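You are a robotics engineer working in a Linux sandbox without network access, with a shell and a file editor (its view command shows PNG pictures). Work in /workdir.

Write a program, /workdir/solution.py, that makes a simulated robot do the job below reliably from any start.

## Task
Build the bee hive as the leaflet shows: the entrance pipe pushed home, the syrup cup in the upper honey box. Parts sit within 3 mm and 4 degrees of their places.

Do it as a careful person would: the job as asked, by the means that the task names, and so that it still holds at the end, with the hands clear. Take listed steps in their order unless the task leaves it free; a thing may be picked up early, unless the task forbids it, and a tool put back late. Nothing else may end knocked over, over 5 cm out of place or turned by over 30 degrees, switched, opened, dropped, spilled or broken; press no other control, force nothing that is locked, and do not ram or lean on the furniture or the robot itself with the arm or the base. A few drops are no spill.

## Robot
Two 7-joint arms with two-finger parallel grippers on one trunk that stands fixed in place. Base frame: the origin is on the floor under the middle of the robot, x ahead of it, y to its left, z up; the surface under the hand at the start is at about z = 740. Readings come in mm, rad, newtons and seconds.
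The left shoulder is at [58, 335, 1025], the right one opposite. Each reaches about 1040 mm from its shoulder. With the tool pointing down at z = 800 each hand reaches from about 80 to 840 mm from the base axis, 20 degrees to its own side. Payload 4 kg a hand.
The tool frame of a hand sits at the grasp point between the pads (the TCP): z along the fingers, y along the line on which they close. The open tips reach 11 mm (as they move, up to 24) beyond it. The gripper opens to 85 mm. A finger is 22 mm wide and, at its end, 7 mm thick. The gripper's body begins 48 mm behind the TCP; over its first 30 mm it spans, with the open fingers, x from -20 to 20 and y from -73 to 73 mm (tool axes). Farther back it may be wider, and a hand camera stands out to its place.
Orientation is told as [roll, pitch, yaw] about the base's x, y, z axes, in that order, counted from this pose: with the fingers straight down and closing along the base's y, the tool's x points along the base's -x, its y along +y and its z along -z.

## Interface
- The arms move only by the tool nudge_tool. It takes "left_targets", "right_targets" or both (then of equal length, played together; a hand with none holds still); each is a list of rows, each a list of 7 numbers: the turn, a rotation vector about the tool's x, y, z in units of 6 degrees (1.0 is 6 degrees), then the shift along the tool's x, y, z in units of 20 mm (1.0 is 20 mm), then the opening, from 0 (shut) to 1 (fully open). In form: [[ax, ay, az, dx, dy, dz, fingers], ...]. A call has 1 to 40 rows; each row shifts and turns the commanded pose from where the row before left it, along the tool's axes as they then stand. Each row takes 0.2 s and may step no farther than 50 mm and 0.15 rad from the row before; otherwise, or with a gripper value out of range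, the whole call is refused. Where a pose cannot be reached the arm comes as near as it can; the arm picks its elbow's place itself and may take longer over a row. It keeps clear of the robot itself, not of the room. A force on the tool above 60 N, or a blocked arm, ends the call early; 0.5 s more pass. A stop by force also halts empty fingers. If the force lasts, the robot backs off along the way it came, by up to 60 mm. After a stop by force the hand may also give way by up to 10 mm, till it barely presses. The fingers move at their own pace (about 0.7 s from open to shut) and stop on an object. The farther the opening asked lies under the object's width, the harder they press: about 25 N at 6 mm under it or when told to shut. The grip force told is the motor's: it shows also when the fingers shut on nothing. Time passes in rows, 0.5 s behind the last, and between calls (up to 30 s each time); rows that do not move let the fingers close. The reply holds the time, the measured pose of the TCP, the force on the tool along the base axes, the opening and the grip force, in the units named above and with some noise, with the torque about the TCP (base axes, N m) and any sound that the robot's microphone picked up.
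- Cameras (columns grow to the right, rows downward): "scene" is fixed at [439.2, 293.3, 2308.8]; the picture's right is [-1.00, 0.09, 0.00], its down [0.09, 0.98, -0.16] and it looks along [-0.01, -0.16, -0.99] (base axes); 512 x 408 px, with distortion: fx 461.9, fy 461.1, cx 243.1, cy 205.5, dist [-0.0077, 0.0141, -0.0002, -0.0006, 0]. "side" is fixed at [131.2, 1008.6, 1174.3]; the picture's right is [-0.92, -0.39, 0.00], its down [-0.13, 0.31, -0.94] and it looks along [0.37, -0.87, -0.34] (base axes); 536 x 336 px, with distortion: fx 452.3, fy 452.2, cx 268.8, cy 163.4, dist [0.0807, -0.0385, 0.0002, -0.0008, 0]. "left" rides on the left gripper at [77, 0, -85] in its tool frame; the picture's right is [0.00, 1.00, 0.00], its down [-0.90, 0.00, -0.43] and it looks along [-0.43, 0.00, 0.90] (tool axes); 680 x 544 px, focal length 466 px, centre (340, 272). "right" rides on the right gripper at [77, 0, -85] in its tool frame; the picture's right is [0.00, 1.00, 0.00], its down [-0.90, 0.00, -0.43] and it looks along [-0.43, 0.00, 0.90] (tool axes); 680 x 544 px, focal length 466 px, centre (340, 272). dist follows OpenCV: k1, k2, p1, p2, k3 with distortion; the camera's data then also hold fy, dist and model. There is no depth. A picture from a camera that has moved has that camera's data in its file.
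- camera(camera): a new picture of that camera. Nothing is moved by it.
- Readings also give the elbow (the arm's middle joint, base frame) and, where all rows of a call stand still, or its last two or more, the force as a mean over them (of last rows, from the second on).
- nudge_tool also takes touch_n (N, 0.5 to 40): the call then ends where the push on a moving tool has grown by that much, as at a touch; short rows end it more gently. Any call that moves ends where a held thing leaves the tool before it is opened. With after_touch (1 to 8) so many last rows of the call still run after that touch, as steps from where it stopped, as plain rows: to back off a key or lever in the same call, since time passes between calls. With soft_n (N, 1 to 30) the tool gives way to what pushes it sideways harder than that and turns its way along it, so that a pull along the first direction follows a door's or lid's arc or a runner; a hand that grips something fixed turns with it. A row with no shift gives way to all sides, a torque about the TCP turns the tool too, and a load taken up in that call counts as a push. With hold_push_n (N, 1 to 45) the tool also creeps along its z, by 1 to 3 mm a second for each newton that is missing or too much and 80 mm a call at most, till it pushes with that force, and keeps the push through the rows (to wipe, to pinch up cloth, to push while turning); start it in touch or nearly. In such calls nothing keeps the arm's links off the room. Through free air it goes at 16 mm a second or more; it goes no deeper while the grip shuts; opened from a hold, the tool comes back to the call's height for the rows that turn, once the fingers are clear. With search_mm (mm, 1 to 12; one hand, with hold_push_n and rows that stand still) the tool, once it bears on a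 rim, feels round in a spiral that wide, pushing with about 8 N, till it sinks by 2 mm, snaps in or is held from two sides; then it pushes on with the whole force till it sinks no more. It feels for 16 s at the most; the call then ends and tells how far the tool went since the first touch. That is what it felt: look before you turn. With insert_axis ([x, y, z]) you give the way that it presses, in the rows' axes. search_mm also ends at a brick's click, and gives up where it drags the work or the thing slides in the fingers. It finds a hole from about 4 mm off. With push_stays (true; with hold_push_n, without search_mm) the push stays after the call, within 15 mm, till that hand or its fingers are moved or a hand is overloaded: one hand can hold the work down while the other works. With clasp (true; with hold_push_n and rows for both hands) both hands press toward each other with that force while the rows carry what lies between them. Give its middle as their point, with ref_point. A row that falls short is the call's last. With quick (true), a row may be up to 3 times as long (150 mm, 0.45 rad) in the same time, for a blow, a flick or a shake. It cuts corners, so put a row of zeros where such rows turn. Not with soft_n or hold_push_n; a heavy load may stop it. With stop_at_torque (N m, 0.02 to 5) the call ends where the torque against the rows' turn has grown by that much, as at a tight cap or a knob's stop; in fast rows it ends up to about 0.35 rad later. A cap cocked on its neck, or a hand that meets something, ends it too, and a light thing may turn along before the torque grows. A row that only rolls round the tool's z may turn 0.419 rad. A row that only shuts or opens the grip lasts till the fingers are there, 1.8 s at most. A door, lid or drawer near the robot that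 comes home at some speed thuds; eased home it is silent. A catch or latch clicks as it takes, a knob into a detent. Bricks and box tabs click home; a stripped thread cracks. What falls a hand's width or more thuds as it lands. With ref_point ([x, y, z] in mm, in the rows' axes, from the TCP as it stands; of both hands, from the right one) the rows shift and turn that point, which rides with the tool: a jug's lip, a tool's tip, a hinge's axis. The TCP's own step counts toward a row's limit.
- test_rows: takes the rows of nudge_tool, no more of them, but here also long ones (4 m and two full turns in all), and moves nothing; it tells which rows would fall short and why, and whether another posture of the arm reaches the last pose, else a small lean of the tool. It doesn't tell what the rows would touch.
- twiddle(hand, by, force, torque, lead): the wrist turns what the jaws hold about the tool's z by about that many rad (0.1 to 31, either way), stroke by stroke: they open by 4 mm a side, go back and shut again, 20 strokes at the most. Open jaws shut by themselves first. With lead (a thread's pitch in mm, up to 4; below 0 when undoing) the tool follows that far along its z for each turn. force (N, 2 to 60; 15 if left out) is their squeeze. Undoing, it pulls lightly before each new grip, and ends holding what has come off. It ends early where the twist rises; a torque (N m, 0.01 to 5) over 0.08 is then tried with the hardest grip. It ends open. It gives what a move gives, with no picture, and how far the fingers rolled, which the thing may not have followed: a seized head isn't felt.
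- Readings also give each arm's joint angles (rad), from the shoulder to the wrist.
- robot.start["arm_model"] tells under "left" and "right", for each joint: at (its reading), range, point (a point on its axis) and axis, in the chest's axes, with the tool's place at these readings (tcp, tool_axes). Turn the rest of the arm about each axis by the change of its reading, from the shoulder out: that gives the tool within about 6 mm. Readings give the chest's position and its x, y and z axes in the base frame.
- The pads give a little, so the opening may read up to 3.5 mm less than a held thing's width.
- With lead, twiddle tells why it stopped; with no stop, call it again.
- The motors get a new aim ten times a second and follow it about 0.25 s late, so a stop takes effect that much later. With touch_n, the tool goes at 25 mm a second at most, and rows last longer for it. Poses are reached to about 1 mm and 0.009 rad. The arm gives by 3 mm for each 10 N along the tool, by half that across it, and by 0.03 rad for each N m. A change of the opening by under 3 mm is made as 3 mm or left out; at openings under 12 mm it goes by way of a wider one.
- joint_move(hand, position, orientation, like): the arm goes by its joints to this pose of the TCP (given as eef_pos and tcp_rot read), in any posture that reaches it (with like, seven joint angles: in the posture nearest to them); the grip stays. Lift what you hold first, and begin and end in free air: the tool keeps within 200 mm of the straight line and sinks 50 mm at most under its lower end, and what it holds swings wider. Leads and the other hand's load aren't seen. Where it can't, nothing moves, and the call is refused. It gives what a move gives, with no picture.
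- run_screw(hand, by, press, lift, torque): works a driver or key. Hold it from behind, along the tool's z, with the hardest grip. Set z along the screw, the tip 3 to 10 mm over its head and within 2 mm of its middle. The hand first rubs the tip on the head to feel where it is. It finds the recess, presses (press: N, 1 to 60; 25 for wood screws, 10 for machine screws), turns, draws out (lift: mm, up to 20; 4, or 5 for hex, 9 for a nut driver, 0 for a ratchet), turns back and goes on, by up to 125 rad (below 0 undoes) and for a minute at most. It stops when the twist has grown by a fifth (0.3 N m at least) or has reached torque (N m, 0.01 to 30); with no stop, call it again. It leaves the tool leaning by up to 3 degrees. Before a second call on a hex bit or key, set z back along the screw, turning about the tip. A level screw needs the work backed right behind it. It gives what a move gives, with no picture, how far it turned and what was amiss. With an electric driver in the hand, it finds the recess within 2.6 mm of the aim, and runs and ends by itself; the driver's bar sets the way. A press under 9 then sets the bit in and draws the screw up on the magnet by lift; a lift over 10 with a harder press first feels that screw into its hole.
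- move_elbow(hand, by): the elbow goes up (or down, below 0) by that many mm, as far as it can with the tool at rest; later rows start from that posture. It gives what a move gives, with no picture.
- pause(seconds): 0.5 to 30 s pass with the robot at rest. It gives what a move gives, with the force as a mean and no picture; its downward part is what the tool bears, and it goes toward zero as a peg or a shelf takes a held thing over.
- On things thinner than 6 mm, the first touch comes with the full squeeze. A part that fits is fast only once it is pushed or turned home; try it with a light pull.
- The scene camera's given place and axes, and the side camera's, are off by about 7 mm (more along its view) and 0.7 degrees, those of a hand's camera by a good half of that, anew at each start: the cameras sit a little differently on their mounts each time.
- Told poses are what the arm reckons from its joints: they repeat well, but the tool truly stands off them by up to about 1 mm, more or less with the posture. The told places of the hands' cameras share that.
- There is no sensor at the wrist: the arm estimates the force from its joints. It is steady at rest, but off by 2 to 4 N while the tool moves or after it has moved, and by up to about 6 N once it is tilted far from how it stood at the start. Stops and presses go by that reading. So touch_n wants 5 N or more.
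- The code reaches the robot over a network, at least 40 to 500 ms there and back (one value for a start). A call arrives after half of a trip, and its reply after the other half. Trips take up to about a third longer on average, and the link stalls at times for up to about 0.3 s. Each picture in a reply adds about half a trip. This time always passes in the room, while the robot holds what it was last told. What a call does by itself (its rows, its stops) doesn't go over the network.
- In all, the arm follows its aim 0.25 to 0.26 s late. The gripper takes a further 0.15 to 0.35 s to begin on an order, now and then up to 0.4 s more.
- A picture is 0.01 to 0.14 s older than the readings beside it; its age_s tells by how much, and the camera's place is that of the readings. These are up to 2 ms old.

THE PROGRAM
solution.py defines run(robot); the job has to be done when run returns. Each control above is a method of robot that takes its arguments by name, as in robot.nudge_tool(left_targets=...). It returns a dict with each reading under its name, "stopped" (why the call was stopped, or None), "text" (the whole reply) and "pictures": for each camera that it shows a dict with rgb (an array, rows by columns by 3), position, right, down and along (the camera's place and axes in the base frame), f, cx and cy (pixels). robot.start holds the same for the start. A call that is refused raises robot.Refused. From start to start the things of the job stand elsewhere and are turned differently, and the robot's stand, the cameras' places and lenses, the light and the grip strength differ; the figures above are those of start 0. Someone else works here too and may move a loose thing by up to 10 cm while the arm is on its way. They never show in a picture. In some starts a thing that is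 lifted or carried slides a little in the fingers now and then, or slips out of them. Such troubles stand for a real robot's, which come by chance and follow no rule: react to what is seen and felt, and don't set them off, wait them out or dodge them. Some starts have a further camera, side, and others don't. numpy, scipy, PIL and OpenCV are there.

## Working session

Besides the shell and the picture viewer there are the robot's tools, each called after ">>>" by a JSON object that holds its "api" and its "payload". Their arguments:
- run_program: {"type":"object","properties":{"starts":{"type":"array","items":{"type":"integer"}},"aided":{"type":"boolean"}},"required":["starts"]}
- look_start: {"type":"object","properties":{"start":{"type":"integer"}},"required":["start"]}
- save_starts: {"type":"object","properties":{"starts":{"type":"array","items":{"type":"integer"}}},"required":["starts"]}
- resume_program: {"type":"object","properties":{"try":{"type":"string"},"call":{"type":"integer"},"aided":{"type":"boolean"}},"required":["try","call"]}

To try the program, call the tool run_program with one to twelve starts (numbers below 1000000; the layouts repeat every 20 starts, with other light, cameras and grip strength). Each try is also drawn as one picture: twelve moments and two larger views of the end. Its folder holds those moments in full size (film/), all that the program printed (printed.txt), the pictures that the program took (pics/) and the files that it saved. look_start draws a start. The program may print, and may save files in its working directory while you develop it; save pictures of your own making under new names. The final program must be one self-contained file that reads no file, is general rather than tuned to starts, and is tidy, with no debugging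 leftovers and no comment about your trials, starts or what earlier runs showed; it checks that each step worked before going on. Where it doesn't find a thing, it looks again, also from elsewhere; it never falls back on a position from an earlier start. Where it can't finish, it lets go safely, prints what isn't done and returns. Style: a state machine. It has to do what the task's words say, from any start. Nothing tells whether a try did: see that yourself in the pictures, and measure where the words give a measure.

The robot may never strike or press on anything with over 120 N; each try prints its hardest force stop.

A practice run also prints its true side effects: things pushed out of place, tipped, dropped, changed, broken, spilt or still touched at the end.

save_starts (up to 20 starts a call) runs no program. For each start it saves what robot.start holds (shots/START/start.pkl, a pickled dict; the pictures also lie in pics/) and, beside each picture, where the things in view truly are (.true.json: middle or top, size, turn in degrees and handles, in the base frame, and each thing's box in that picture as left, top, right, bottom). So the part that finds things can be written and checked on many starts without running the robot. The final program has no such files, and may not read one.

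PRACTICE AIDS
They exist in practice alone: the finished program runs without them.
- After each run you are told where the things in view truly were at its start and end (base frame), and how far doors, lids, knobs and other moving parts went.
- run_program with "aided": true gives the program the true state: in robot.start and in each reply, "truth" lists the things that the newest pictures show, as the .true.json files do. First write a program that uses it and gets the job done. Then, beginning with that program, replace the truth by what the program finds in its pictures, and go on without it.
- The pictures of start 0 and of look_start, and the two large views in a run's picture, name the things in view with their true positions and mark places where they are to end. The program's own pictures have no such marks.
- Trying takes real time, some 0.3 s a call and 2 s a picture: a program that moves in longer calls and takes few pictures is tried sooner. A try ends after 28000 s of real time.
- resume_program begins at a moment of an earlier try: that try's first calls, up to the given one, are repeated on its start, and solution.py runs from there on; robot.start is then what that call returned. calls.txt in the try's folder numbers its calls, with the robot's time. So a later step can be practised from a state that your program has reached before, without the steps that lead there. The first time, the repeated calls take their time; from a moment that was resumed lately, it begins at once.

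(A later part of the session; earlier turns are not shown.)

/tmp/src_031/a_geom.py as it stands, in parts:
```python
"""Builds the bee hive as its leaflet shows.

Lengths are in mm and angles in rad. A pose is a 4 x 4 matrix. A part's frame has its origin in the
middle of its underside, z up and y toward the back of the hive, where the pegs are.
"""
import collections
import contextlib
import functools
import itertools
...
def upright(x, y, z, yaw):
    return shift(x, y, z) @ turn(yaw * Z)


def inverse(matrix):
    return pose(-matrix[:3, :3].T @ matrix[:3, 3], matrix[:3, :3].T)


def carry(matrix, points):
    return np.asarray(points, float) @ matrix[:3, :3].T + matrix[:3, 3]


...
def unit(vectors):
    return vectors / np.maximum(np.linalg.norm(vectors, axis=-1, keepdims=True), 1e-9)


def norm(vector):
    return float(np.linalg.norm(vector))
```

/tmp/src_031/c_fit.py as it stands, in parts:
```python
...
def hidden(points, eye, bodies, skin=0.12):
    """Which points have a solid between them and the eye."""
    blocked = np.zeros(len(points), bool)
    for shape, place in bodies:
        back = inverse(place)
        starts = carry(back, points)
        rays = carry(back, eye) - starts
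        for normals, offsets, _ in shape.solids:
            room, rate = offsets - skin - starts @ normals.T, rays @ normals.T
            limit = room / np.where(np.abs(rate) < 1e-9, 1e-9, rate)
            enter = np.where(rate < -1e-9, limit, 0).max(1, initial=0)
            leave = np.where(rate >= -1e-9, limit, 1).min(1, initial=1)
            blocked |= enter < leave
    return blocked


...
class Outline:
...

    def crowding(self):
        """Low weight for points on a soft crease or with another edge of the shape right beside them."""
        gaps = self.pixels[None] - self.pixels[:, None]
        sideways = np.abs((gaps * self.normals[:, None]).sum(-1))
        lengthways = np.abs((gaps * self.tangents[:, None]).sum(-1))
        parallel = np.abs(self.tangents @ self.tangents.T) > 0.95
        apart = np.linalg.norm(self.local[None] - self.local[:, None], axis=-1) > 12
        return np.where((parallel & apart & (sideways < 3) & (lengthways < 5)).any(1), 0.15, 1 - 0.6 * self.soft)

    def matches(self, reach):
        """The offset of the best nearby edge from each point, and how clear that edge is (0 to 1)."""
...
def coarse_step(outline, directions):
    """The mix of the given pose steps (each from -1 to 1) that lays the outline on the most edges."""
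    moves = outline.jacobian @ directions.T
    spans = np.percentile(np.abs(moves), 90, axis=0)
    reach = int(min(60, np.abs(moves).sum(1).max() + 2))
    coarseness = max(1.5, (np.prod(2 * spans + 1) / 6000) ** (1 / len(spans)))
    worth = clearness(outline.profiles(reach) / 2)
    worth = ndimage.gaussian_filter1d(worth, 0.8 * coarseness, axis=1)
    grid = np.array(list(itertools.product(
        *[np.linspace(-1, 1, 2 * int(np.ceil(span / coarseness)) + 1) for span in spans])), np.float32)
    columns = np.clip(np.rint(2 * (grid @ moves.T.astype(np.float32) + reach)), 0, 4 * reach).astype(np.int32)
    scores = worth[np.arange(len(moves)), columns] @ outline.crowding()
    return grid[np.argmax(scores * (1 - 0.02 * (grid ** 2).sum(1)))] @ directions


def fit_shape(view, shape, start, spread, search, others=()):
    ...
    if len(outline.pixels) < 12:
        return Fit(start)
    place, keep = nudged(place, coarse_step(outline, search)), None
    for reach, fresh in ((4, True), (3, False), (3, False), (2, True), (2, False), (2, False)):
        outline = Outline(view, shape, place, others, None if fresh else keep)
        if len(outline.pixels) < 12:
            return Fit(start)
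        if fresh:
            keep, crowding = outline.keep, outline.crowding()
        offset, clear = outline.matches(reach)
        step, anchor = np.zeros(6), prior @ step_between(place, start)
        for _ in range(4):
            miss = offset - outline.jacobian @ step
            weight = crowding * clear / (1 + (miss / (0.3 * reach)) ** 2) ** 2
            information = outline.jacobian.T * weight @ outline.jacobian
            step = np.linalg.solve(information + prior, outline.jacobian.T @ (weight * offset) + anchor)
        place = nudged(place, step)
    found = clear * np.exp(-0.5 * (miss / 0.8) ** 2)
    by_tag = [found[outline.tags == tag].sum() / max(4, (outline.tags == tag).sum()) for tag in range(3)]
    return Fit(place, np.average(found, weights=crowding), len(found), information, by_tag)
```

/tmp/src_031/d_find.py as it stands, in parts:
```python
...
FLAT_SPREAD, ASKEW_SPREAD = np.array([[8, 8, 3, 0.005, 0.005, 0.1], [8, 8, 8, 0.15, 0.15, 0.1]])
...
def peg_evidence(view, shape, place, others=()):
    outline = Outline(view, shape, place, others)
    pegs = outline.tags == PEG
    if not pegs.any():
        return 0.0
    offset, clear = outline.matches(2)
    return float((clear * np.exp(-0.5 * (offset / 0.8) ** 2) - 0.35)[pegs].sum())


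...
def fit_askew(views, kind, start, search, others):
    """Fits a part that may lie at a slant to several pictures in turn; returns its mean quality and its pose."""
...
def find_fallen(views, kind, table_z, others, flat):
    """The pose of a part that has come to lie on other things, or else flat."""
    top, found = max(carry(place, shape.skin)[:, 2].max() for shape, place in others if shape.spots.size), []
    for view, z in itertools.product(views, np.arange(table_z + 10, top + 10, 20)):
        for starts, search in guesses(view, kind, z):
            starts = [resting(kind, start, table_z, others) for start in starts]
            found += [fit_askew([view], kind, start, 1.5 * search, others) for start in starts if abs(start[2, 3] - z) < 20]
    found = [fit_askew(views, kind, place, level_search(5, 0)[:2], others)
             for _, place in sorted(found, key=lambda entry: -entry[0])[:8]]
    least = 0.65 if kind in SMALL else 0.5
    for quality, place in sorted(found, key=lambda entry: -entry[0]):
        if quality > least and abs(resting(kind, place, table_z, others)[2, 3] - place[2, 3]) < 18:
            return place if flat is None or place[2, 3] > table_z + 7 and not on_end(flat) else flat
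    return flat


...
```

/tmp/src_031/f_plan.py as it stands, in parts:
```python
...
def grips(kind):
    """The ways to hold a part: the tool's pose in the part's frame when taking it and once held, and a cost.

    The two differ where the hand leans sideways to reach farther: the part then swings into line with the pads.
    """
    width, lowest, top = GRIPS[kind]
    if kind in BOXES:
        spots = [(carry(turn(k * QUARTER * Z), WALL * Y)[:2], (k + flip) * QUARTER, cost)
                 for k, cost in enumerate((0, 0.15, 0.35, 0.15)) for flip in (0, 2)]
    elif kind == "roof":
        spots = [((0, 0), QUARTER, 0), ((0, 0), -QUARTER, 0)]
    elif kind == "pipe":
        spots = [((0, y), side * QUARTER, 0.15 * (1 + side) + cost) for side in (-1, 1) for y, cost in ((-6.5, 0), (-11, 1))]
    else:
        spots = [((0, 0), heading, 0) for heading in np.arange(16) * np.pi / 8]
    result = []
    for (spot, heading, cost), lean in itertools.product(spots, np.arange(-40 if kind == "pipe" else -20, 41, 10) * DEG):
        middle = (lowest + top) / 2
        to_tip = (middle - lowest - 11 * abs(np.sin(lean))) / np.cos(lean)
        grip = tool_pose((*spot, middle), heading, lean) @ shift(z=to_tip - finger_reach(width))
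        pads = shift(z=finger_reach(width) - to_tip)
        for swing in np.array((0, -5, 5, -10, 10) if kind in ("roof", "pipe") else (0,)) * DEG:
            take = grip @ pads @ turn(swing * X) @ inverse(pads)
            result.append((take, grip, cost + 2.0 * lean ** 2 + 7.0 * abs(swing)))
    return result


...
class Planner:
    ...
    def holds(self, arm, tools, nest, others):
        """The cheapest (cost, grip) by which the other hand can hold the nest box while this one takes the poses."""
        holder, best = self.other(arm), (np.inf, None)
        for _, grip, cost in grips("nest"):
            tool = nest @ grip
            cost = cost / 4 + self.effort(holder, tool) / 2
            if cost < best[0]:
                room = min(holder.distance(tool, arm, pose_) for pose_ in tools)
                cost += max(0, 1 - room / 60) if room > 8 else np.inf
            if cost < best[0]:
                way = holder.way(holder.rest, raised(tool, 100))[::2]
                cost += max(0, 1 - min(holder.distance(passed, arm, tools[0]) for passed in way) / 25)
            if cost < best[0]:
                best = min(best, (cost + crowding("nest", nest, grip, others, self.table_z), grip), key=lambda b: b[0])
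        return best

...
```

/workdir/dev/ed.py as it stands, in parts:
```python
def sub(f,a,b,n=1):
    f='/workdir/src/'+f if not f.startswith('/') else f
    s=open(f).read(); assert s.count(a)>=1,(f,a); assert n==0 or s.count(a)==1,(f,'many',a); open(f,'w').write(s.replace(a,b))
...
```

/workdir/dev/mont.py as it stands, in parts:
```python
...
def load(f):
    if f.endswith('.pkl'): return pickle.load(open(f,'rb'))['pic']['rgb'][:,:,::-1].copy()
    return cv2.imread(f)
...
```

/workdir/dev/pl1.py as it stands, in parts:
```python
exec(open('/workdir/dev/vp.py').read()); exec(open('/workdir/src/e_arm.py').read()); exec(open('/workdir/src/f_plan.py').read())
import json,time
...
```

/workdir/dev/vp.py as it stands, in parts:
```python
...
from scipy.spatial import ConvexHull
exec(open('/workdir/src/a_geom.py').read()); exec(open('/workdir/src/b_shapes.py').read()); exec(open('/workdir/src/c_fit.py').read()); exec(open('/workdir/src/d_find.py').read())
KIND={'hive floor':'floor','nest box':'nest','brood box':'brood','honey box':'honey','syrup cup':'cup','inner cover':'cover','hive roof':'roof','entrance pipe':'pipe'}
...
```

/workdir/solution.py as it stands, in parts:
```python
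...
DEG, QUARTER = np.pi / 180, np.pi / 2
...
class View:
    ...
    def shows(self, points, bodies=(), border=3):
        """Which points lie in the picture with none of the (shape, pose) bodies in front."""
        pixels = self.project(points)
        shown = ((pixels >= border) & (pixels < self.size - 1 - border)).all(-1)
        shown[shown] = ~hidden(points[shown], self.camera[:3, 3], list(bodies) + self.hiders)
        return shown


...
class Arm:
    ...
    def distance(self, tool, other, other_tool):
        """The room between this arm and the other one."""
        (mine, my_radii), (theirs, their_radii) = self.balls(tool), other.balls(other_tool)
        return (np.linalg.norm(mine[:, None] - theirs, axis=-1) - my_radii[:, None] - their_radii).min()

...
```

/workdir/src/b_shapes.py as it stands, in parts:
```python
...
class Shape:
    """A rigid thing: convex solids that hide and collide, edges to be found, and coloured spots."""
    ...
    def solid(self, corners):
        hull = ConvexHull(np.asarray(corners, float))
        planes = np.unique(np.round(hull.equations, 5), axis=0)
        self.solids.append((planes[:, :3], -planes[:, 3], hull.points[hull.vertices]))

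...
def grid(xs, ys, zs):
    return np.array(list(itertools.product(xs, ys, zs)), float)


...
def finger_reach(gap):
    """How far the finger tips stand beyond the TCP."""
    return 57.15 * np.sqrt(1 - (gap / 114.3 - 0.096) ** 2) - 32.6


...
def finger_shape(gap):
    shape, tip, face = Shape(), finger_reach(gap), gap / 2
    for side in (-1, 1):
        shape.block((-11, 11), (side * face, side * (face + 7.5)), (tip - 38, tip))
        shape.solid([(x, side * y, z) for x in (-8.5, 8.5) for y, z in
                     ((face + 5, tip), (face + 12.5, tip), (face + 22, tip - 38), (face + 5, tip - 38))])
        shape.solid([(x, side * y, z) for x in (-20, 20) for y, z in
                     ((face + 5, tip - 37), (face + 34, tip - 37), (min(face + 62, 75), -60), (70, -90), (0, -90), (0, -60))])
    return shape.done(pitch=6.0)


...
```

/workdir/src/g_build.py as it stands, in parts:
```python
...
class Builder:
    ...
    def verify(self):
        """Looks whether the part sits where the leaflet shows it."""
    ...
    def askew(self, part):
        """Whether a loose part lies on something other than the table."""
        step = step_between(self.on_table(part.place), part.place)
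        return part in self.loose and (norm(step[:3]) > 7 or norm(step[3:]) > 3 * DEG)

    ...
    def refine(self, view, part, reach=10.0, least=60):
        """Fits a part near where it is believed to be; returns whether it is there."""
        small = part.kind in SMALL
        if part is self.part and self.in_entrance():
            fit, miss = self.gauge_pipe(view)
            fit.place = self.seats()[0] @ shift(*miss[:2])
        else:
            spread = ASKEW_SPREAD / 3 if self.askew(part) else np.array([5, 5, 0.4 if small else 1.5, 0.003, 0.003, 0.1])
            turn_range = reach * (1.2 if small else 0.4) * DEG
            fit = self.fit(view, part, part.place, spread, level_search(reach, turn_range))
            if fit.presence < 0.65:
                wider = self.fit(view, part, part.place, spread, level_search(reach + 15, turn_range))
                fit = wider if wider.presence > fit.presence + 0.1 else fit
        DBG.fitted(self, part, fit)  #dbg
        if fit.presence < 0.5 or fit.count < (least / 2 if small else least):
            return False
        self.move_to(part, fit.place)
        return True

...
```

```bash
cd /workdir && cat > /tmp/e.py <<'EOF'
exec(open('dev/ed.py').read())
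sub('b_shapes.py','''        shape.solid([(x, side * y, z) for x in (-8.5, 8.5) for y, z in
                     ((face + 5, tip), (face + 12.5, tip), (face + 22, tip - 38), (face + 5, tip - 38))])
        shape.solid([(x, side * y, z) for x in (-20, 20) for y, z in
                     ((face + 5, tip - 37), (face + 34, tip - 37), (min(face + 62, 75), -60), (70, -90), (0, -90), (0, -60))])
''','''        shape.solid([(x, side * y, z) for x in (-8.5, 8.5) for y, z in back])
        shape.solid([(x, side * y, z) for x in (-20, 20) for y, z in linkage])
''')
sub('b_shapes.py','''    shape, tip, face = Shape(), finger_reach(gap), gap / 2
''','''    shape, tip, face = Shape(), finger_reach(gap), gap / 2
    back = (face + 5, tip), (face + 12.5, tip), (face + 22, tip - 38), (face + 5, tip - 38)
    linkage = (face + 5, tip - 37), (face + 34, tip - 37), (min(face + 62, 75), -60), (70, -90), (0, -90), (0, -60)
''')
sub('d_find.py','''            found += [fit_askew([view], kind, start, 1.5 * search, others) for start in starts if abs(start[2, 3] - z) < 20]
''','''            found += [fit_askew([view], kind, start, 1.5 * search, others)
                      for start in starts if abs(start[2, 3] - z) < 20]
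''')
sub('f_plan.py','''        spots = [((0, y), side * QUARTER, 0.15 * (1 + side) + cost) for side in (-1, 1) for y, cost in ((-6.5, 0), (-11, 1))]
''','''        spots = [((0, y), side * QUARTER, 0.15 * (1 + side) + cost)
                 for side in (-1, 1) for y, cost in ((-6.5, 0), (-11, 1))]
''')
sub('f_plan.py','''    result = []
    for (spot, heading, cost), lean in itertools.product(spots, np.arange(-40 if kind == "pipe" else -20, 41, 10) * DEG):
        middle = (lowest + top) / 2
''','''    leans, middle, result = np.arange(-40 if kind == "pipe" else -20, 41, 10) * DEG, (lowest + top) / 2, []
    for (spot, heading, cost), lean in itertools.product(spots, leans):
''')
sub('g_build.py','''            spread = ASKEW_SPREAD / 3 if self.askew(part) else np.array([5, 5, 0.4 if small else 1.5, 0.003, 0.003, 0.1])
''','''            level = np.array([5, 5, 0.4 if small else 1.5, 0.003, 0.003, 0.1])
            spread = ASKEW_SPREAD / 3 if self.askew(part) else level
''')
sub('c_fit.py','''            room, rate = offsets - skin - starts @ normals.T, rays @ normals.T
            limit = room / np.where(np.abs(rate) < 1e-9, 1e-9, rate)
            enter = np.where(rate < -1e-9, limit, 0).max(1, initial=0)
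            leave = np.where(rate >= -1e-9, limit, 1).min(1, initial=1)
''','''            room, slope = offsets - skin - starts @ normals.T, rays @ normals.T
            limit = room / np.where(np.abs(slope) < 1e-9, 1e-9, slope)
            enter = np.where(slope < -1e-9, limit, 0).max(1, initial=0)
            leave = np.where(slope >= -1e-9, limit, 1).min(1, initial=1)
''')
sub('c_fit.py','''    grid = np.array(list(itertools.product(
        *[np.linspace(-1, 1, 2 * int(np.ceil(span / coarseness)) + 1) for span in spans])), np.float32)
    columns = np.clip(np.rint(2 * (grid @ moves.T.astype(np.float32) + reach)), 0, 4 * reach).astype(np.int32)
    scores = worth[np.arange(len(moves)), columns] @ outline.crowding()
    return grid[np.argmax(scores * (1 - 0.02 * (grid ** 2).sum(1)))] @ directions
''','''    mixes = np.array(list(itertools.product(
        *[np.linspace(-1, 1, 2 * int(np.ceil(span / coarseness)) + 1) for span in spans])), np.float32)
    columns = np.clip(np.rint(2 * (mixes @ moves.T.astype(np.float32) + reach)), 0, 4 * reach).astype(np.int32)
    scores = worth[np.arange(len(moves)), columns] @ outline.trust()
    return mixes[np.argmax(scores * (1 - 0.02 * (mixes ** 2).sum(1)))] @ directions
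''')
sub('c_fit.py','def crowding(self):','def trust(self):')
sub('c_fit.py','''            keep, crowding = outline.keep, outline.crowding()
        offset, clear = outline.matches(reach)''','''            keep, trust = outline.keep, outline.trust()
        offset, clarity = outline.matches(reach)''')
sub('c_fit.py','weight = crowding * clear /','weight = trust * clarity /')
sub('c_fit.py','found = clear * np.exp','found = clarity * np.exp')
sub('c_fit.py','weights=crowding)','weights=trust)')
sub('d_find.py','''    offset, clear = outline.matches(2)
    return float((clear * np.exp''','''    offset, clarity = outline.matches(2)
    return float((clarity * np.exp''')
sub('f_plan.py','holder.distance(tool, arm, pose_) for pose_ in tools','holder.distance(tool, arm, pusher) for pusher in tools')
EOF
python3 /tmp/e.py && python3 build.py final && awk 'length>120{print FILENAME":"NR": "length": "$0}' solution.py; python3 /tmp/unused.py; grep -n "#" solution.py | cut -c1-170; grep -n -i "trial\|start [0-9]\|earlier\|open(" solution.py
```

```text
1918 lines
attrs never read {'data'}
26:HALF, WALL, INNER = 65.1, 56.0, 47.05       # from a box's middle to a wall's outside, middle and inside
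29:PLAIN, PEG, KEY = range(3)                  # edges: plain, telling back from front, telling the kind
32:# ---------------------------------------------------------------- poses
106:# ---------------------------------------------------------------- shapes
198:    shape.edge_rows = [row for row in shape.edge_rows if row[9] >= 0]       # the lower edges are lost in shadow
320:ON_END = shift(z=10.85) @ turn(QUARTER * X)     # from the pipe lying to the pipe standing on its head
328:        self.sure, self.doubts = True, 0        # whether that place is trusted, and how often it was not
342:# ---------------------------------------------------------------- pictures
344:# Limits on a colour's tint against the table's: weights of red and of yellow, the sums for "not" and for "fully".
531:# ---------------------------------------------------------------- finding things
537:# kind: the colour of its top, the height of that, and how often that top repeats in a full turn (0: round)
785:# ---------------------------------------------------------------- arms
988:# ---------------------------------------------------------------- choosing grips
990:# For each kind: the width between the pads, and the heights on the part between which the fingers may hold it.
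995:PIPE_RUN = 33.0             # from where the pipe hangs before the hole to where it is home
997:ELBOW_ROOM = 85.0           # a part that is farther than this from where the fingers work is not in their way
1215:# ---------------------------------------------------------------- the job
1222:PIPE_NECK = shift(0, 10.85, 11.85)          # where the pipe leaves its head
1223:PIPE_DROOP = 4 * DEG                        # the play in the hole lets the head sink by that much
1227:# Views of the left half of the table, mirrored for the right: x and y looked at, heading and lean in degrees.
1243:        self.part = self.plan = None        # the part in work and the plan for it
1244:        self.held = None                    # its pose in the tool frame while it is in the hand
1245:        self.origin = None                  # where it was taken from
1246:        self.keep_clear = None              # the points that a part which is carried aside has to leave free
1247:        self.final = True                   # whether the plan takes it to the hive or to a stopover
1248:        self.setbacks = self.states = 0     # counted anew for each step of the leaflet
1264:    # ------------------------------------------------------------ states
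1357:            with contextlib.suppress(Setback):      # the table takes it however it hangs
1555:    # ------------------------------------------------------------ what is where
1582:        outward = unit((self.seat()[:3, 3] - self.plan.arm.shoulder)[:2])       # a hand that presses down slides out
1652:    # ------------------------------------------------------------ looking
1802:        twist = 0.1 * (part.kind == "cover")        # it can turn about its round knob
1826:    # ------------------------------------------------------------ moving
1804:        trials = ((sunk, (1, 1, 4, 0, 0.04, 0), [0]), (sunk, (1, 0, 4, 0, 0.12, twist), [0, 6, 12, 18]),
1807:        for spread, ranges, depths in trials:
```

```bash
cd /workdir && cat > /tmp/e.py <<'EOF'
exec(open('dev/ed.py').read())
sub('g_build.py','''        trials = ((sunk, (1, 1, 4, 0, 0.04, 0), [0]), (sunk, (1, 0, 4, 0, 0.12, twist), [0, 6, 12, 18]),
                  (slid,''','''        slips = ((sunk, (1, 1, 4, 0, 0.04, 0), [0]), (sunk, (1, 0, 4, 0, 0.12, twist), [0, 6, 12, 18]),
                 (slid,''')
sub('g_build.py','depths in trials:','depths in slips:')
sub('a_geom.py','''"""Builds the bee hive as its leaflet shows.

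''','''"""Builds the bee hive as its leaflet shows.

The hive floor stays where it lies. Onto it go the nest box, the entrance pipe, the brood box, two honey
boxes, the syrup cup, the inner cover and the roof. The parts are found in the hand cameras' pictures by
their colours and measured by fitting their edges. Planner chooses hand and grip, and Builder, the state
machine, takes each part through: choose, inspect, pick, bring, set down or push home, release, verify.

''')
EOF
python3 /tmp/e.py && python3 build.py final && cp solution.py /tmp/final_032.py
```

```text
1923 lines
```

>>> {"api": "run_program", "payload": {"starts": [114,115,116,117,118,119,101,111,100,102,103,104]}}

```text
start 114: the program ran to its end; ended at 589 s after 317 calls; force stops 0; side effects: none; picture: runs/032_start114/film.png
truly, at the start (base frame, mm): hive floor middle [622.0, 40.0, 757.0], turned -111.0 degrees; nest box middle [559.0, 278.0, 771.0], turned 116.0 degrees; brood box middle [675.0, -181.0, 766.0], turned 104.0 degrees; honey box middle [503.0, -142.0, 762.0], turned -17.0 degrees; honey box middle [780.0, 227.0, 762.0], turned -109.0 degrees; syrup cup middle [717.0, 466.0, 752.0], turned 93.0 degrees; inner cover middle [845.0, 439.0, 750.0], turned -107.0 degrees; hive roof middle [601.0, -441.0, 772.0], turned -142.0 degrees; entrance pipe middle [460.0, -345.0, 752.0], turned 179.0 degrees
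truly, at the end (base frame, mm): hive floor middle [627.0, 38.0, 757.0], turned -112.0 degrees; nest box middle [643.0, 32.0, 793.0], turned -112.0 degrees; brood box middle [643.0, 32.0, 838.0], turned -112.0 degrees; honey box middle [643.0, 31.0, 874.0], turned -112.0 degrees; honey box middle [642.0, 31.0, 906.0], turned -112.0 degrees; syrup cup middle [643.0, 31.0, 900.0], turned 26.0 degrees; inner cover middle [642.0, 31.0, 926.0], turned -112.0 degrees; hive roof middle [642.0, 30.0, 952.0], turned -112.0 degrees; entrance pipe middle [583.0, 55.0, 785.0], turned -112.0 degrees
The nest box is in place.
The entrance pipe is home.
The brood box is in place.
The honey box is in place.
The honey box is in place.
The syrup cup is in place.
The inner cover is in place.
The roof is in place.
The hive is built.

start 115: the program ran to its end; ended at 571 s after 338 calls; force stops 0; side effects: none; picture: runs/032_start115/film.png
truly, at the start (base frame, mm): hive floor middle [501.0, -52.0, 757.0], turned -91.0 degrees; nest box middle [349.0, 161.0, 771.0], turned -84.0 degrees; brood box middle [558.0, -241.0, 766.0], turned -169.0 degrees; honey box middle [351.0, -270.0, 762.0], turned 179.0 degrees; honey box middle [542.0, 149.0, 762.0], turned -73.0 degrees; syrup cup middle [343.0, 318.0, 752.0], turned -44.0 degrees; inner cover middle [482.0, 402.0, 750.0], turned -102.0 degrees; hive roof middle [525.0, -489.0, 772.0], turned -102.0 degrees; entrance pipe middle [330.0, -107.0, 752.0], turned 125.0 degrees
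truly, at the end (base frame, mm): hive floor middle [511.0, -52.0, 757.0], turned -90.0 degrees; nest box middle [529.0, -51.0, 793.0], turned -90.0 degrees; brood box middle [530.0, -51.0, 838.0], turned -89.0 degrees; honey box middle [530.0, -52.0, 906.0], turned -90.0 degrees; honey box middle [530.0, -51.0, 874.0], turned -90.0 degrees; syrup cup middle [530.0, -52.0, 900.0], turned -179.0 degrees; inner cover middle [530.0, -52.0, 926.0], turned -90.0 degrees; hive roof middle [530.0, -51.0, 952.0], turned -90.0 degrees; entrance pipe middle [465.0, -51.0, 785.0], turned -90.0 degrees
The nest box is in place.
The entrance pipe is home.
The brood box is in place.
The honey box is in place.
The honey box is in place.
The syrup cup is in place.
The inner cover is in place.
The roof is in place.
The hive is built.

start 116: the program ran to its end; ended at 628 s after 320 calls; force stops 0; side effects: none; picture: runs/032_start116/film.png
truly, at the start (base frame, mm): hive floor middle [726.0, -53.0, 757.0], turned -85.0 degrees; nest box middle [500.0, 145.0, 771.0], turned 11.0 degrees; brood box middle [782.0, -228.0, 766.0], turned 141.0 degrees; honey box middle [563.0, -254.0, 762.0], turned -40.0 degrees; honey box middle [724.0, 204.0, 762.0], turned 67.0 degrees; syrup cup middle [434.0, 289.0, 752.0], turned -24.0 degrees; inner cover middle [658.0, 427.0, 750.0], turned -123.0 degrees; hive roof middle [671.0, -510.0, 772.0], turned -168.0 degrees; entrance pipe middle [532.0, -428.0, 752.0], turned 70.0 degrees
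truly, at the end (base frame, mm): hive floor middle [727.0, -53.0, 757.0], turned -85.0 degrees; nest box middle [744.0, -51.0, 793.0], turned -86.0 degrees; brood box middle [745.0, -52.0, 838.0], turned -86.0 degrees; honey box middle [744.0, -51.0, 906.0], turned -85.0 degrees; honey box middle [745.0, -51.0, 874.0], turned -86.0 degrees; syrup cup middle [744.0, -51.0, 900.0], turned -43.0 degrees; inner cover middle [744.0, -51.0, 926.0], turned -85.0 degrees; hive roof middle [744.0, -52.0, 952.0], turned -85.0 degrees; entrance pipe middle [680.0, -57.0, 785.0], turned -85.0 degrees
The nest box is in place.
The entrance pipe is home.
The brood box is in place.
The honey box is in place.
The honey box is in place.
The syrup cup is in place.
The inner cover is in place.
The roof is in place.
The hive is built.

start 117: the program ran to its end; ended at 549 s after 312 calls; force stops 0; side effects: none; picture: runs/032_start117/film.png
truly, at the start (base frame, mm): hive floor middle [511.0, -35.0, 757.0], turned 94.0 degrees; nest box middle [327.0, 198.0, 771.0], turned 87.0 degrees; brood box middle [488.0, -262.0, 766.0], turned -96.0 degrees; honey box middle [323.0, -217.0, 762.0], turned -84.0 degrees; honey box middle [562.0, 158.0, 762.0], turned -16.0 degrees; syrup cup middle [313.0, 65.0, 752.0], turned -27.0 degrees; inner cover middle [496.0, 372.0, 750.0], turned 118.0 degrees; hive roof middle [422.0, -487.0, 772.0], turned -110.0 degrees; entrance pipe middle [372.0, -90.0, 752.0], turned -32.0 degrees; hive leaflet middle [779.0, -80.0, 873.0], turned -102.0 degrees
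truly, at the end (base frame, mm): hive floor middle [509.0, -35.0, 757.0], turned 94.0 degrees; nest box middle [492.0, -36.0, 793.0], turned 93.0 degrees; brood box middle [492.0, -36.0, 838.0], turned 93.0 degrees; honey box middle [492.0, -35.0, 906.0], turned 93.0 degrees; honey box middle [492.0, -36.0, 874.0], turned 93.0 degrees; syrup cup middle [492.0, -35.0, 900.0], turned 89.0 degrees; inner cover middle [491.0, -35.0, 926.0], turned 93.0 degrees; hive roof middle [493.0, -36.0, 952.0], turned -86.0 degrees; entrance pipe middle [556.0, -32.0, 785.0], turned 93.0 degrees
The nest box is in place.
The entrance pipe is home.
The brood box is in place.
The honey box is in place.
The honey box is in place.
The syrup cup is in place.
The inner cover is in place.
The roof is in place.
The hive is built.

start 118: the program ran to its end; ended at 667 s after 375 calls; force stops 0; side effects: none; picture: runs/032_start118/film.png
truly, at the start (base frame, mm): hive floor middle [688.0, -15.0, 757.0], turned 168.0 degrees; nest box middle [513.0, 147.0, 771.0], turned -81.0 degrees; brood box middle [737.0, -240.0, 766.0], turned -177.0 degrees; honey box middle [524.0, -239.0, 762.0], turned 23.0 degrees; honey box middle [696.0, 170.0, 762.0], turned -96.0 degrees; syrup cup middle [528.0, 24.0, 752.0], turned 132.0 degrees; inner cover middle [648.0, 361.0, 750.0], turned 159.0 degrees; hive roof middle [641.0, -476.0, 772.0], turned 91.0 degrees; entrance pipe middle [486.0, -429.0, 752.0], turned 19.0 degrees
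truly, at the end (base frame, mm): hive floor middle [687.0, -17.0, 757.0], turned 168.0 degrees; nest box middle [684.0, -34.0, 793.0], turned 168.0 degrees; brood box middle [684.0, -34.0, 838.0], turned 167.0 degrees; honey box middle [683.0, -35.0, 906.0], turned 167.0 degrees; honey box middle [683.0, -35.0, 874.0], turned 167.0 degrees; syrup cup middle [684.0, -34.0, 900.0], turned 75.0 degrees; inner cover middle [683.0, -35.0, 926.0], turned 167.0 degrees; hive roof middle [682.0, -35.0, 952.0], turned -13.0 degrees; entrance pipe middle [698.0, 28.0, 785.0], turned 168.0 degrees
The nest box is in place.
The entrance pipe is home.
The brood box is in place.
The honey box is in place.
The honey box is in place.
The syrup cup is in place.
The inner cover is in place.
Setback: the roof is not where it was
The roof is in place.
The hive is built.

start 119: the program ran to its end; ended at 649 s after 314 calls; force stops 0; side effects: none; picture: runs/032_start119/film.png
truly, at the start (base frame, mm): hive floor middle [493.0, 45.0, 757.0], turned 6.0 degrees; nest box middle [480.0, 255.0, 771.0], turned 176.0 degrees; brood box middle [672.0, -72.0, 766.0], turned 177.0 degrees; honey box middle [473.0, -157.0, 762.0], turned 61.0 degrees; honey box middle [691.0, 148.0, 762.0], turned 6.0 degrees; syrup cup middle [471.0, 394.0, 752.0], turned 144.0 degrees; inner cover middle [684.0, 436.0, 750.0], turned -121.0 degrees; hive roof middle [707.0, -354.0, 772.0], turned 96.0 degrees; entrance pipe middle [414.0, -317.0, 752.0], turned 153.0 degrees
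truly, at the end (base frame, mm): hive floor middle [493.0, 45.0, 757.0], turned 6.0 degrees; nest box middle [492.0, 63.0, 793.0], turned 6.0 degrees; brood box middle [492.0, 63.0, 838.0], turned 6.0 degrees; honey box middle [492.0, 63.0, 874.0], turned 6.0 degrees; honey box middle [492.0, 63.0, 906.0], turned 6.0 degrees; syrup cup middle [492.0, 63.0, 900.0], turned -164.0 degrees; inner cover middle [492.0, 62.0, 926.0], turned 6.0 degrees; hive roof middle [492.0, 62.0, 952.0], turned -173.0 degrees; entrance pipe middle [499.0, -1.0, 785.0], turned 7.0 degrees
The nest box is in place.
The entrance pipe is home.
The brood box is in place.
The honey box is in place.
The honey box is in place.
The syrup cup is in place.
The inner cover is in place.
The roof is in place.
The hive is built.

start 101: the program ran to its end; ended at 613 s after 337 calls; force stops 0; side effects: none; picture: runs/032_start101/film.png
truly, at the start (base frame, mm): hive floor middle [647.0, 23.0, 757.0], turned 97.0 degrees; nest box middle [441.0, 140.0, 771.0], turned 20.0 degrees; brood box middle [679.0, -214.0, 766.0], turned -89.0 degrees; honey box middle [473.0, -126.0, 762.0], turned -92.0 degrees; honey box middle [701.0, 252.0, 762.0], turned 89.0 degrees; syrup cup middle [411.0, 288.0, 752.0], turned -40.0 degrees; inner cover middle [531.0, 390.0, 750.0], turned 2.0 degrees; hive roof middle [691.0, -413.0, 772.0], turned 149.0 degrees; entrance pipe middle [408.0, -436.0, 752.0], turned 154.0 degrees
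truly, at the end (base frame, mm): hive floor middle [644.0, 23.0, 757.0], turned 97.0 degrees; nest box middle [627.0, 21.0, 793.0], turned 97.0 degrees; brood box middle [627.0, 21.0, 838.0], turned 97.0 degrees; honey box middle [627.0, 21.0, 874.0], turned 97.0 degrees; honey box middle [627.0, 21.0, 906.0], turned 97.0 degrees; syrup cup middle [626.0, 21.0, 900.0], turned 59.0 degrees; inner cover middle [627.0, 20.0, 926.0], turned 97.0 degrees; hive roof middle [627.0, 21.0, 952.0], turned 97.0 degrees; entrance pipe middle [691.0, 29.0, 785.0], turned 97.0 degrees
The nest box is in place.
The entrance pipe is home.
The brood box is in place.
The honey box is in place.
The honey box is in place.
The syrup cup is in place.
The inner cover is in place.
The roof is in place.
The hive is built.

start 111: the program ran to its end; ended at 583 s after 311 calls; force stops 0; side effects: none; picture: runs/032_start111/film.png
truly, at the start (base frame, mm): hive floor middle [341.0, -13.0, 757.0], turned -7.0 degrees; nest box middle [352.0, 174.0, 771.0], turned 176.0 degrees; brood box middle [525.0, -200.0, 766.0], turned 5.0 degrees; honey box middle [329.0, -208.0, 762.0], turned -88.0 degrees; honey box middle [531.0, 136.0, 762.0], turned -143.0 degrees; syrup cup middle [466.0, 357.0, 752.0], turned 108.0 degrees; inner cover middle [636.0, 340.0, 750.0], turned -22.0 degrees; hive roof middle [534.0, -441.0, 772.0], turned -12.0 degrees; entrance pipe middle [351.0, -409.0, 752.0], turned 15.0 degrees; hive leaflet middle [789.0, -105.0, 873.0], turned -79.0 degrees
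truly, at the end (base frame, mm): hive floor middle [341.0, -11.0, 757.0], turned -7.0 degrees; nest box middle [343.0, 7.0, 793.0], turned -7.0 degrees; brood box middle [343.0, 7.0, 838.0], turned -7.0 degrees; honey box middle [343.0, 7.0, 874.0], turned -7.0 degrees; honey box middle [343.0, 7.0, 906.0], turned -7.0 degrees; syrup cup middle [344.0, 6.0, 900.0], turned 144.0 degrees; inner cover middle [343.0, 6.0, 926.0], turned -7.0 degrees; hive roof middle [343.0, 7.0, 952.0], turned 173.0 degrees; entrance pipe middle [335.0, -57.0, 785.0], turned -7.0 degrees
The nest box is in place.
The entrance pipe is home.
The brood box is in place.
Setback: the honey box is not where it was
The honey box is in place.
The honey box is in place.
The syrup cup is in place.
The inner cover is in place.
The roof is in place.
The hive is built.

start 100: the program ran to its end; ended at 648 s after 313 calls; force stops 0; side effects: none; picture: runs/032_start100/film.png
truly, at the start (base frame, mm): hive floor middle [374.0, -7.0, 757.0], turned 67.0 degrees; nest box middle [380.0, 243.0, 771.0], turned 92.0 degrees; brood box middle [573.0, -86.0, 766.0], turned -125.0 degrees; honey box middle [371.0, -195.0, 762.0], turned 74.0 degrees; honey box middle [601.0, 212.0, 762.0], turned 114.0 degrees; syrup cup middle [418.0, 402.0, 752.0], turned -5.0 degrees; inner cover middle [558.0, 482.0, 750.0], turned -138.0 degrees; hive roof middle [522.0, -441.0, 772.0], turned 139.0 degrees; entrance pipe middle [301.0, -398.0, 752.0], turned 7.0 degrees
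truly, at the end (base frame, mm): hive floor middle [373.0, -8.0, 757.0], turned 67.0 degrees; nest box middle [357.0, -1.0, 793.0], turned 67.0 degrees; brood box middle [357.0, -1.0, 838.0], turned 67.0 degrees; honey box middle [357.0, 0.0, 874.0], turned 67.0 degrees; honey box middle [356.0, 0.0, 906.0], turned 66.0 degrees; syrup cup middle [356.0, 0.0, 900.0], turned 64.0 degrees; inner cover middle [356.0, 0.0, 926.0], turned 66.0 degrees; hive roof middle [357.0, 0.0, 952.0], turned 67.0 degrees; entrance pipe middle [416.0, -26.0, 785.0], turned 67.0 degrees
The nest box is in place.
The entrance pipe is home.
The brood box is in place.
The honey box is in place.
The honey box is in place.
The syrup cup is in place.
The inner cover is in place.
The roof is in place.
The hive is built.

start 102: the program ran to its end; ended at 598 s after 325 calls; force stops 0; side effects: none; picture: runs/032_start102/film.png
truly, at the start (base frame, mm): hive floor middle [431.0, -12.0, 757.0], turned -81.0 degrees; nest box middle [401.0, 165.0, 771.0], turned -173.0 degrees; brood box middle [556.0, -207.0, 766.0], turned -14.0 degrees; honey box middle [389.0, -228.0, 762.0], turned -84.0 degrees; honey box middle [579.0, 220.0, 762.0], turned -170.0 degrees; syrup cup middle [283.0, 194.0, 752.0], turned 29.0 degrees; inner cover middle [539.0, 395.0, 750.0], turned -153.0 degrees; hive roof middle [546.0, -446.0, 772.0], turned 90.0 degrees; entrance pipe middle [373.0, -372.0, 752.0], turned 72.0 degrees; hive leaflet middle [804.0, 6.0, 873.0], turned -92.0 degrees
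truly, at the end (base frame, mm): hive floor middle [435.0, -11.0, 757.0], turned -81.0 degrees; nest box middle [453.0, -9.0, 793.0], turned -81.0 degrees; brood box middle [452.0, -9.0, 838.0], turned -81.0 degrees; honey box middle [452.0, -9.0, 874.0], turned -81.0 degrees; honey box middle [452.0, -9.0, 906.0], turned -81.0 degrees; syrup cup middle [453.0, -8.0, 900.0], turned -5.0 degrees; inner cover middle [452.0, -9.0, 926.0], turned -81.0 degrees; hive roof middle [452.0, -9.0, 952.0], turned 99.0 degrees; entrance pipe middle [389.0, -19.0, 785.0], turned -81.0 degrees
Setback: the nest box is not where it was
The nest box is in place.
The entrance pipe is home.
The brood box is in place.
The honey box is in place.
The honey box is in place.
The syrup cup is in place.
The inner cover is in place.
The roof is in place.
The hive is built.

start 103: the program ran to its end; ended at 667 s after 339 calls; force stops 0; side effects: none; picture: runs/032_start103/film.png
truly, at the start (base frame, mm): hive floor middle [467.0, 70.0, 757.0], turned 126.0 degrees; nest box middle [399.0, 275.0, 771.0], turned -168.0 degrees; brood box middle [616.0, -162.0, 766.0], turned -61.0 degrees; honey box middle [417.0, -165.0, 762.0], turned 35.0 degrees; honey box middle [579.0, 280.0, 762.0], turned 92.0 degrees; syrup cup middle [367.0, 466.0, 752.0], turned -90.0 degrees; inner cover middle [674.0, 484.0, 750.0], turned 3.0 degrees; hive roof middle [584.0, -378.0, 772.0], turned 165.0 degrees; entrance pipe middle [410.0, -297.0, 752.0], turned -126.0 degrees
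truly, at the end (base frame, mm): hive floor middle [465.0, 69.0, 757.0], turned 126.0 degrees; nest box middle [451.0, 60.0, 793.0], turned 126.0 degrees; brood box middle [451.0, 60.0, 838.0], turned 126.0 degrees; honey box middle [451.0, 60.0, 906.0], turned 126.0 degrees; honey box middle [451.0, 60.0, 874.0], turned 126.0 degrees; syrup cup middle [452.0, 61.0, 900.0], turned 172.0 degrees; inner cover middle [452.0, 60.0, 926.0], turned 126.0 degrees; hive roof middle [452.0, 61.0, 952.0], turned -54.0 degrees; entrance pipe middle [503.0, 98.0, 785.0], turned 126.0 degrees
The nest box is in place.
The entrance pipe is home.
The brood box is in place.
The honey box is in place.
The honey box is in place.
The syrup cup is in place.
The inner cover is in place.
The roof is in place.
The hive is built.

start 104: the program ran to its end; ended at 582 s after 324 calls; force stops 0; side effects: none; picture: runs/032_start104/film.png
truly, at the start (base frame, mm): hive floor middle [627.0, 91.0, 757.0], turned -101.0 degrees; nest box middle [472.0, 257.0, 771.0], turned -86.0 degrees; brood box middle [690.0, -103.0, 766.0], turned -177.0 degrees; honey box middle [480.0, -137.0, 762.0], turned -129.0 degrees; honey box middle [692.0, 280.0, 762.0], turned -107.0 degrees; syrup cup middle [485.0, 428.0, 752.0], turned 59.0 degrees; inner cover middle [632.0, 465.0, 750.0], turned 87.0 degrees; hive roof middle [684.0, -346.0, 772.0], turned -175.0 degrees; entrance pipe middle [468.0, 99.0, 752.0], turned 98.0 degrees; hive leaflet middle [935.0, 32.0, 873.0], turned -86.0 degrees
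truly, at the end (base frame, mm): hive floor middle [631.0, 90.0, 757.0], turned -101.0 degrees; nest box middle [649.0, 86.0, 793.0], turned -101.0 degrees; brood box middle [649.0, 86.0, 838.0], turned -100.0 degrees; honey box middle [648.0, 86.0, 906.0], turned -100.0 degrees; honey box middle [648.0, 87.0, 874.0], turned -100.0 degrees; syrup cup middle [647.0, 86.0, 900.0], turned -65.0 degrees; inner cover middle [647.0, 87.0, 926.0], turned -100.0 degrees; hive roof middle [648.0, 87.0, 952.0], turned -100.0 degrees; entrance pipe middle [585.0, 97.0, 785.0], turned -101.0 degrees
Setback: the nest box is not where it was
The nest box is in place.
The entrance pipe is home.
The brood box is in place.
The honey box is in place.
The honey box is in place.
The syrup cup is in place.
The inner cover is in place.
The roof is in place.
The hive is built.
```

```bash
cd /workdir && ls runs/032_start118 runs/032_start118/film; tail -3 runs/032_start118/calls.txt | cut -c1-300
```

```text
runs/032_start118:
calls.txt
film
film.png
pics
printed.txt
solution.py

runs/032_start118/film:
00_0s.png
01_30s.png
02_57s.png
03_111s.png
04_143s.png
05_180s.png
06_218s.png
07_274s.png
08_349s.png
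09_443s.png
10_546s.png
11_667s.png
373 660.4 s nudge_tool
374 660.5 s camera
375 666.5 s nudge_tool
```

View /workdir/runs/032_start118/film.png

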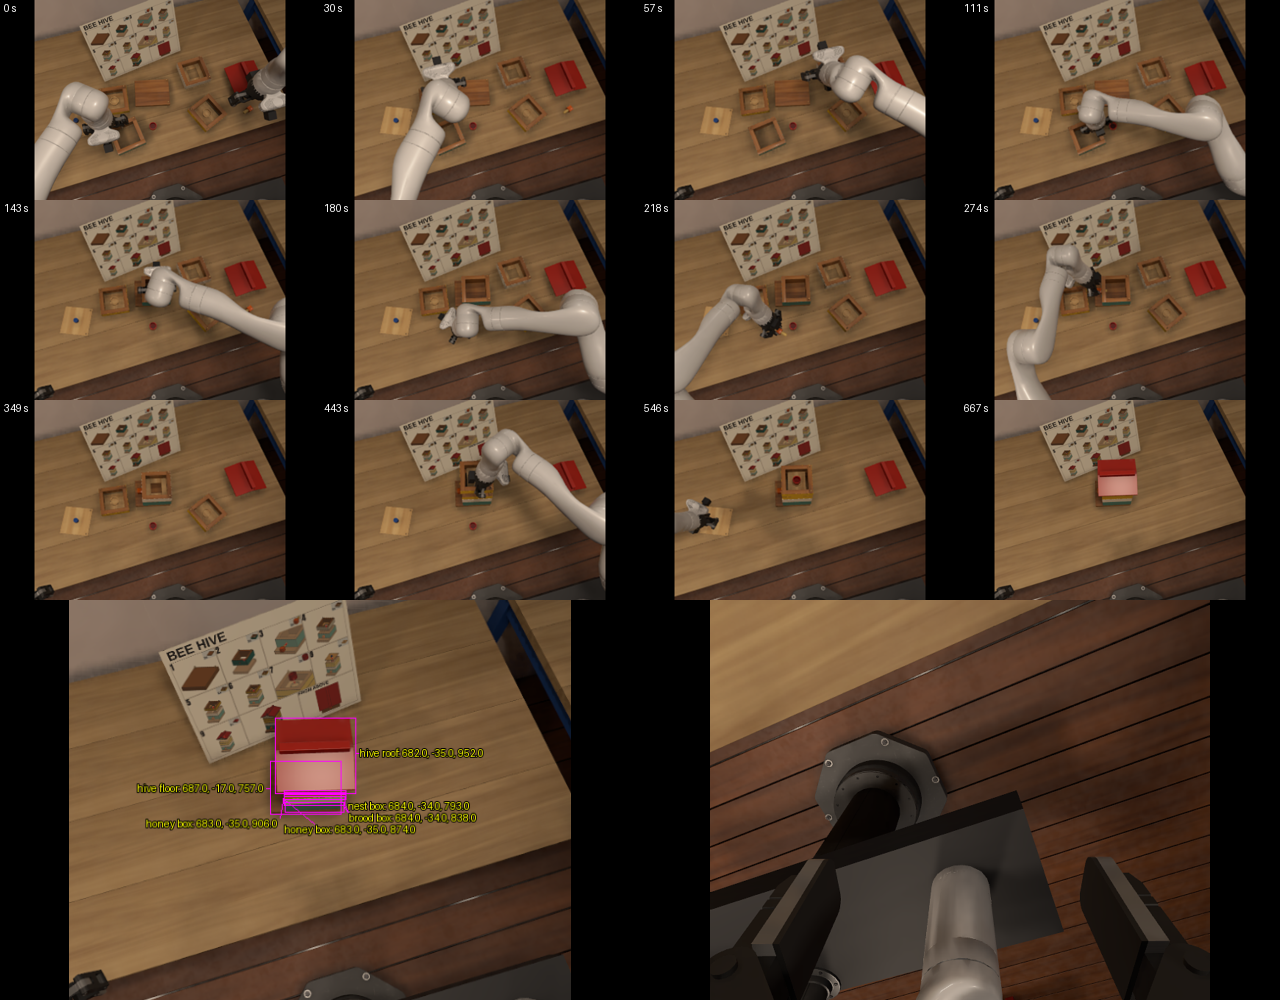

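```bash
cd /workdir && cat > /tmp/gb.py <<'EOF'
import pickle,glob,cv2,numpy as np,sys
sys.path.insert(0,'/workdir')
exec(open('/tmp/final_032.py').read())
best={1:[],-1:[]}
for f in glob.glob('runs/031_*/v*.pkl')+glob.glob('runs/029_*/v*.pkl'):
    p=pickle.load(open(f,'rb'))
    t=[t for t in p['truth'] or [] if t['name']=='hive roof']
    if not t or t[0]['tilt']>3: continue
    t=t[0]; place=upright(*t['centre'][:2],t['foot_top_z'][0],t['yaw']*DEG); cam=p['camera']
    for s in (1,-1):
        g=carry(place,(0,65*s,15)); d=cam[:3,3]-g; c=unit(d)@place[:3,1]*s
        l=carry(inverse(cam),g); px=l[:2]/l[2]*p['pic']['f']+(340,272)
        if l[2]>0 and 110<px[0]<570 and 70<px[1]<330 and c>0.5: best[s].append((c**2/norm(d),f,px,norm(d)))
rows=[]
for s in (1,-1):
    r=[];used=set()
    for w,f,px,d in sorted(best[s],key=lambda e:-e[0]):
        if f[:16] in used: continue
        used.add(f[:16]); p=pickle.load(open(f,'rb')); im=cv2.imdecode(np.frombuffer(p['pic']['rgb'],np.uint8),1)[...,::-1]
        h=int(110*466/d); im=cv2.getRectSubPix(np.ascontiguousarray(im),(2*h,int(1.5*h)),tuple(map(float,px)))
        r.append(cv2.convertScaleAbs(cv2.resize(im,(400,300),interpolation=cv2.INTER_CUBIC),alpha=1.5))
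        if len(r)==4: break
    rows.append(np.hstack(r))
cv2.imwrite('/tmp/m.png',np.vstack(rows))
EOF
OMP_NUM_THREADS=1 python3 /tmp/gb.py
```

```text
Traceback (most recent call last):
  File "/tmp/gb.py", line 23, in <module>
    rows.append(np.hstack(r))
                ~~~~~~~~~^^^
ValueError: need at least one array to concatenate
```

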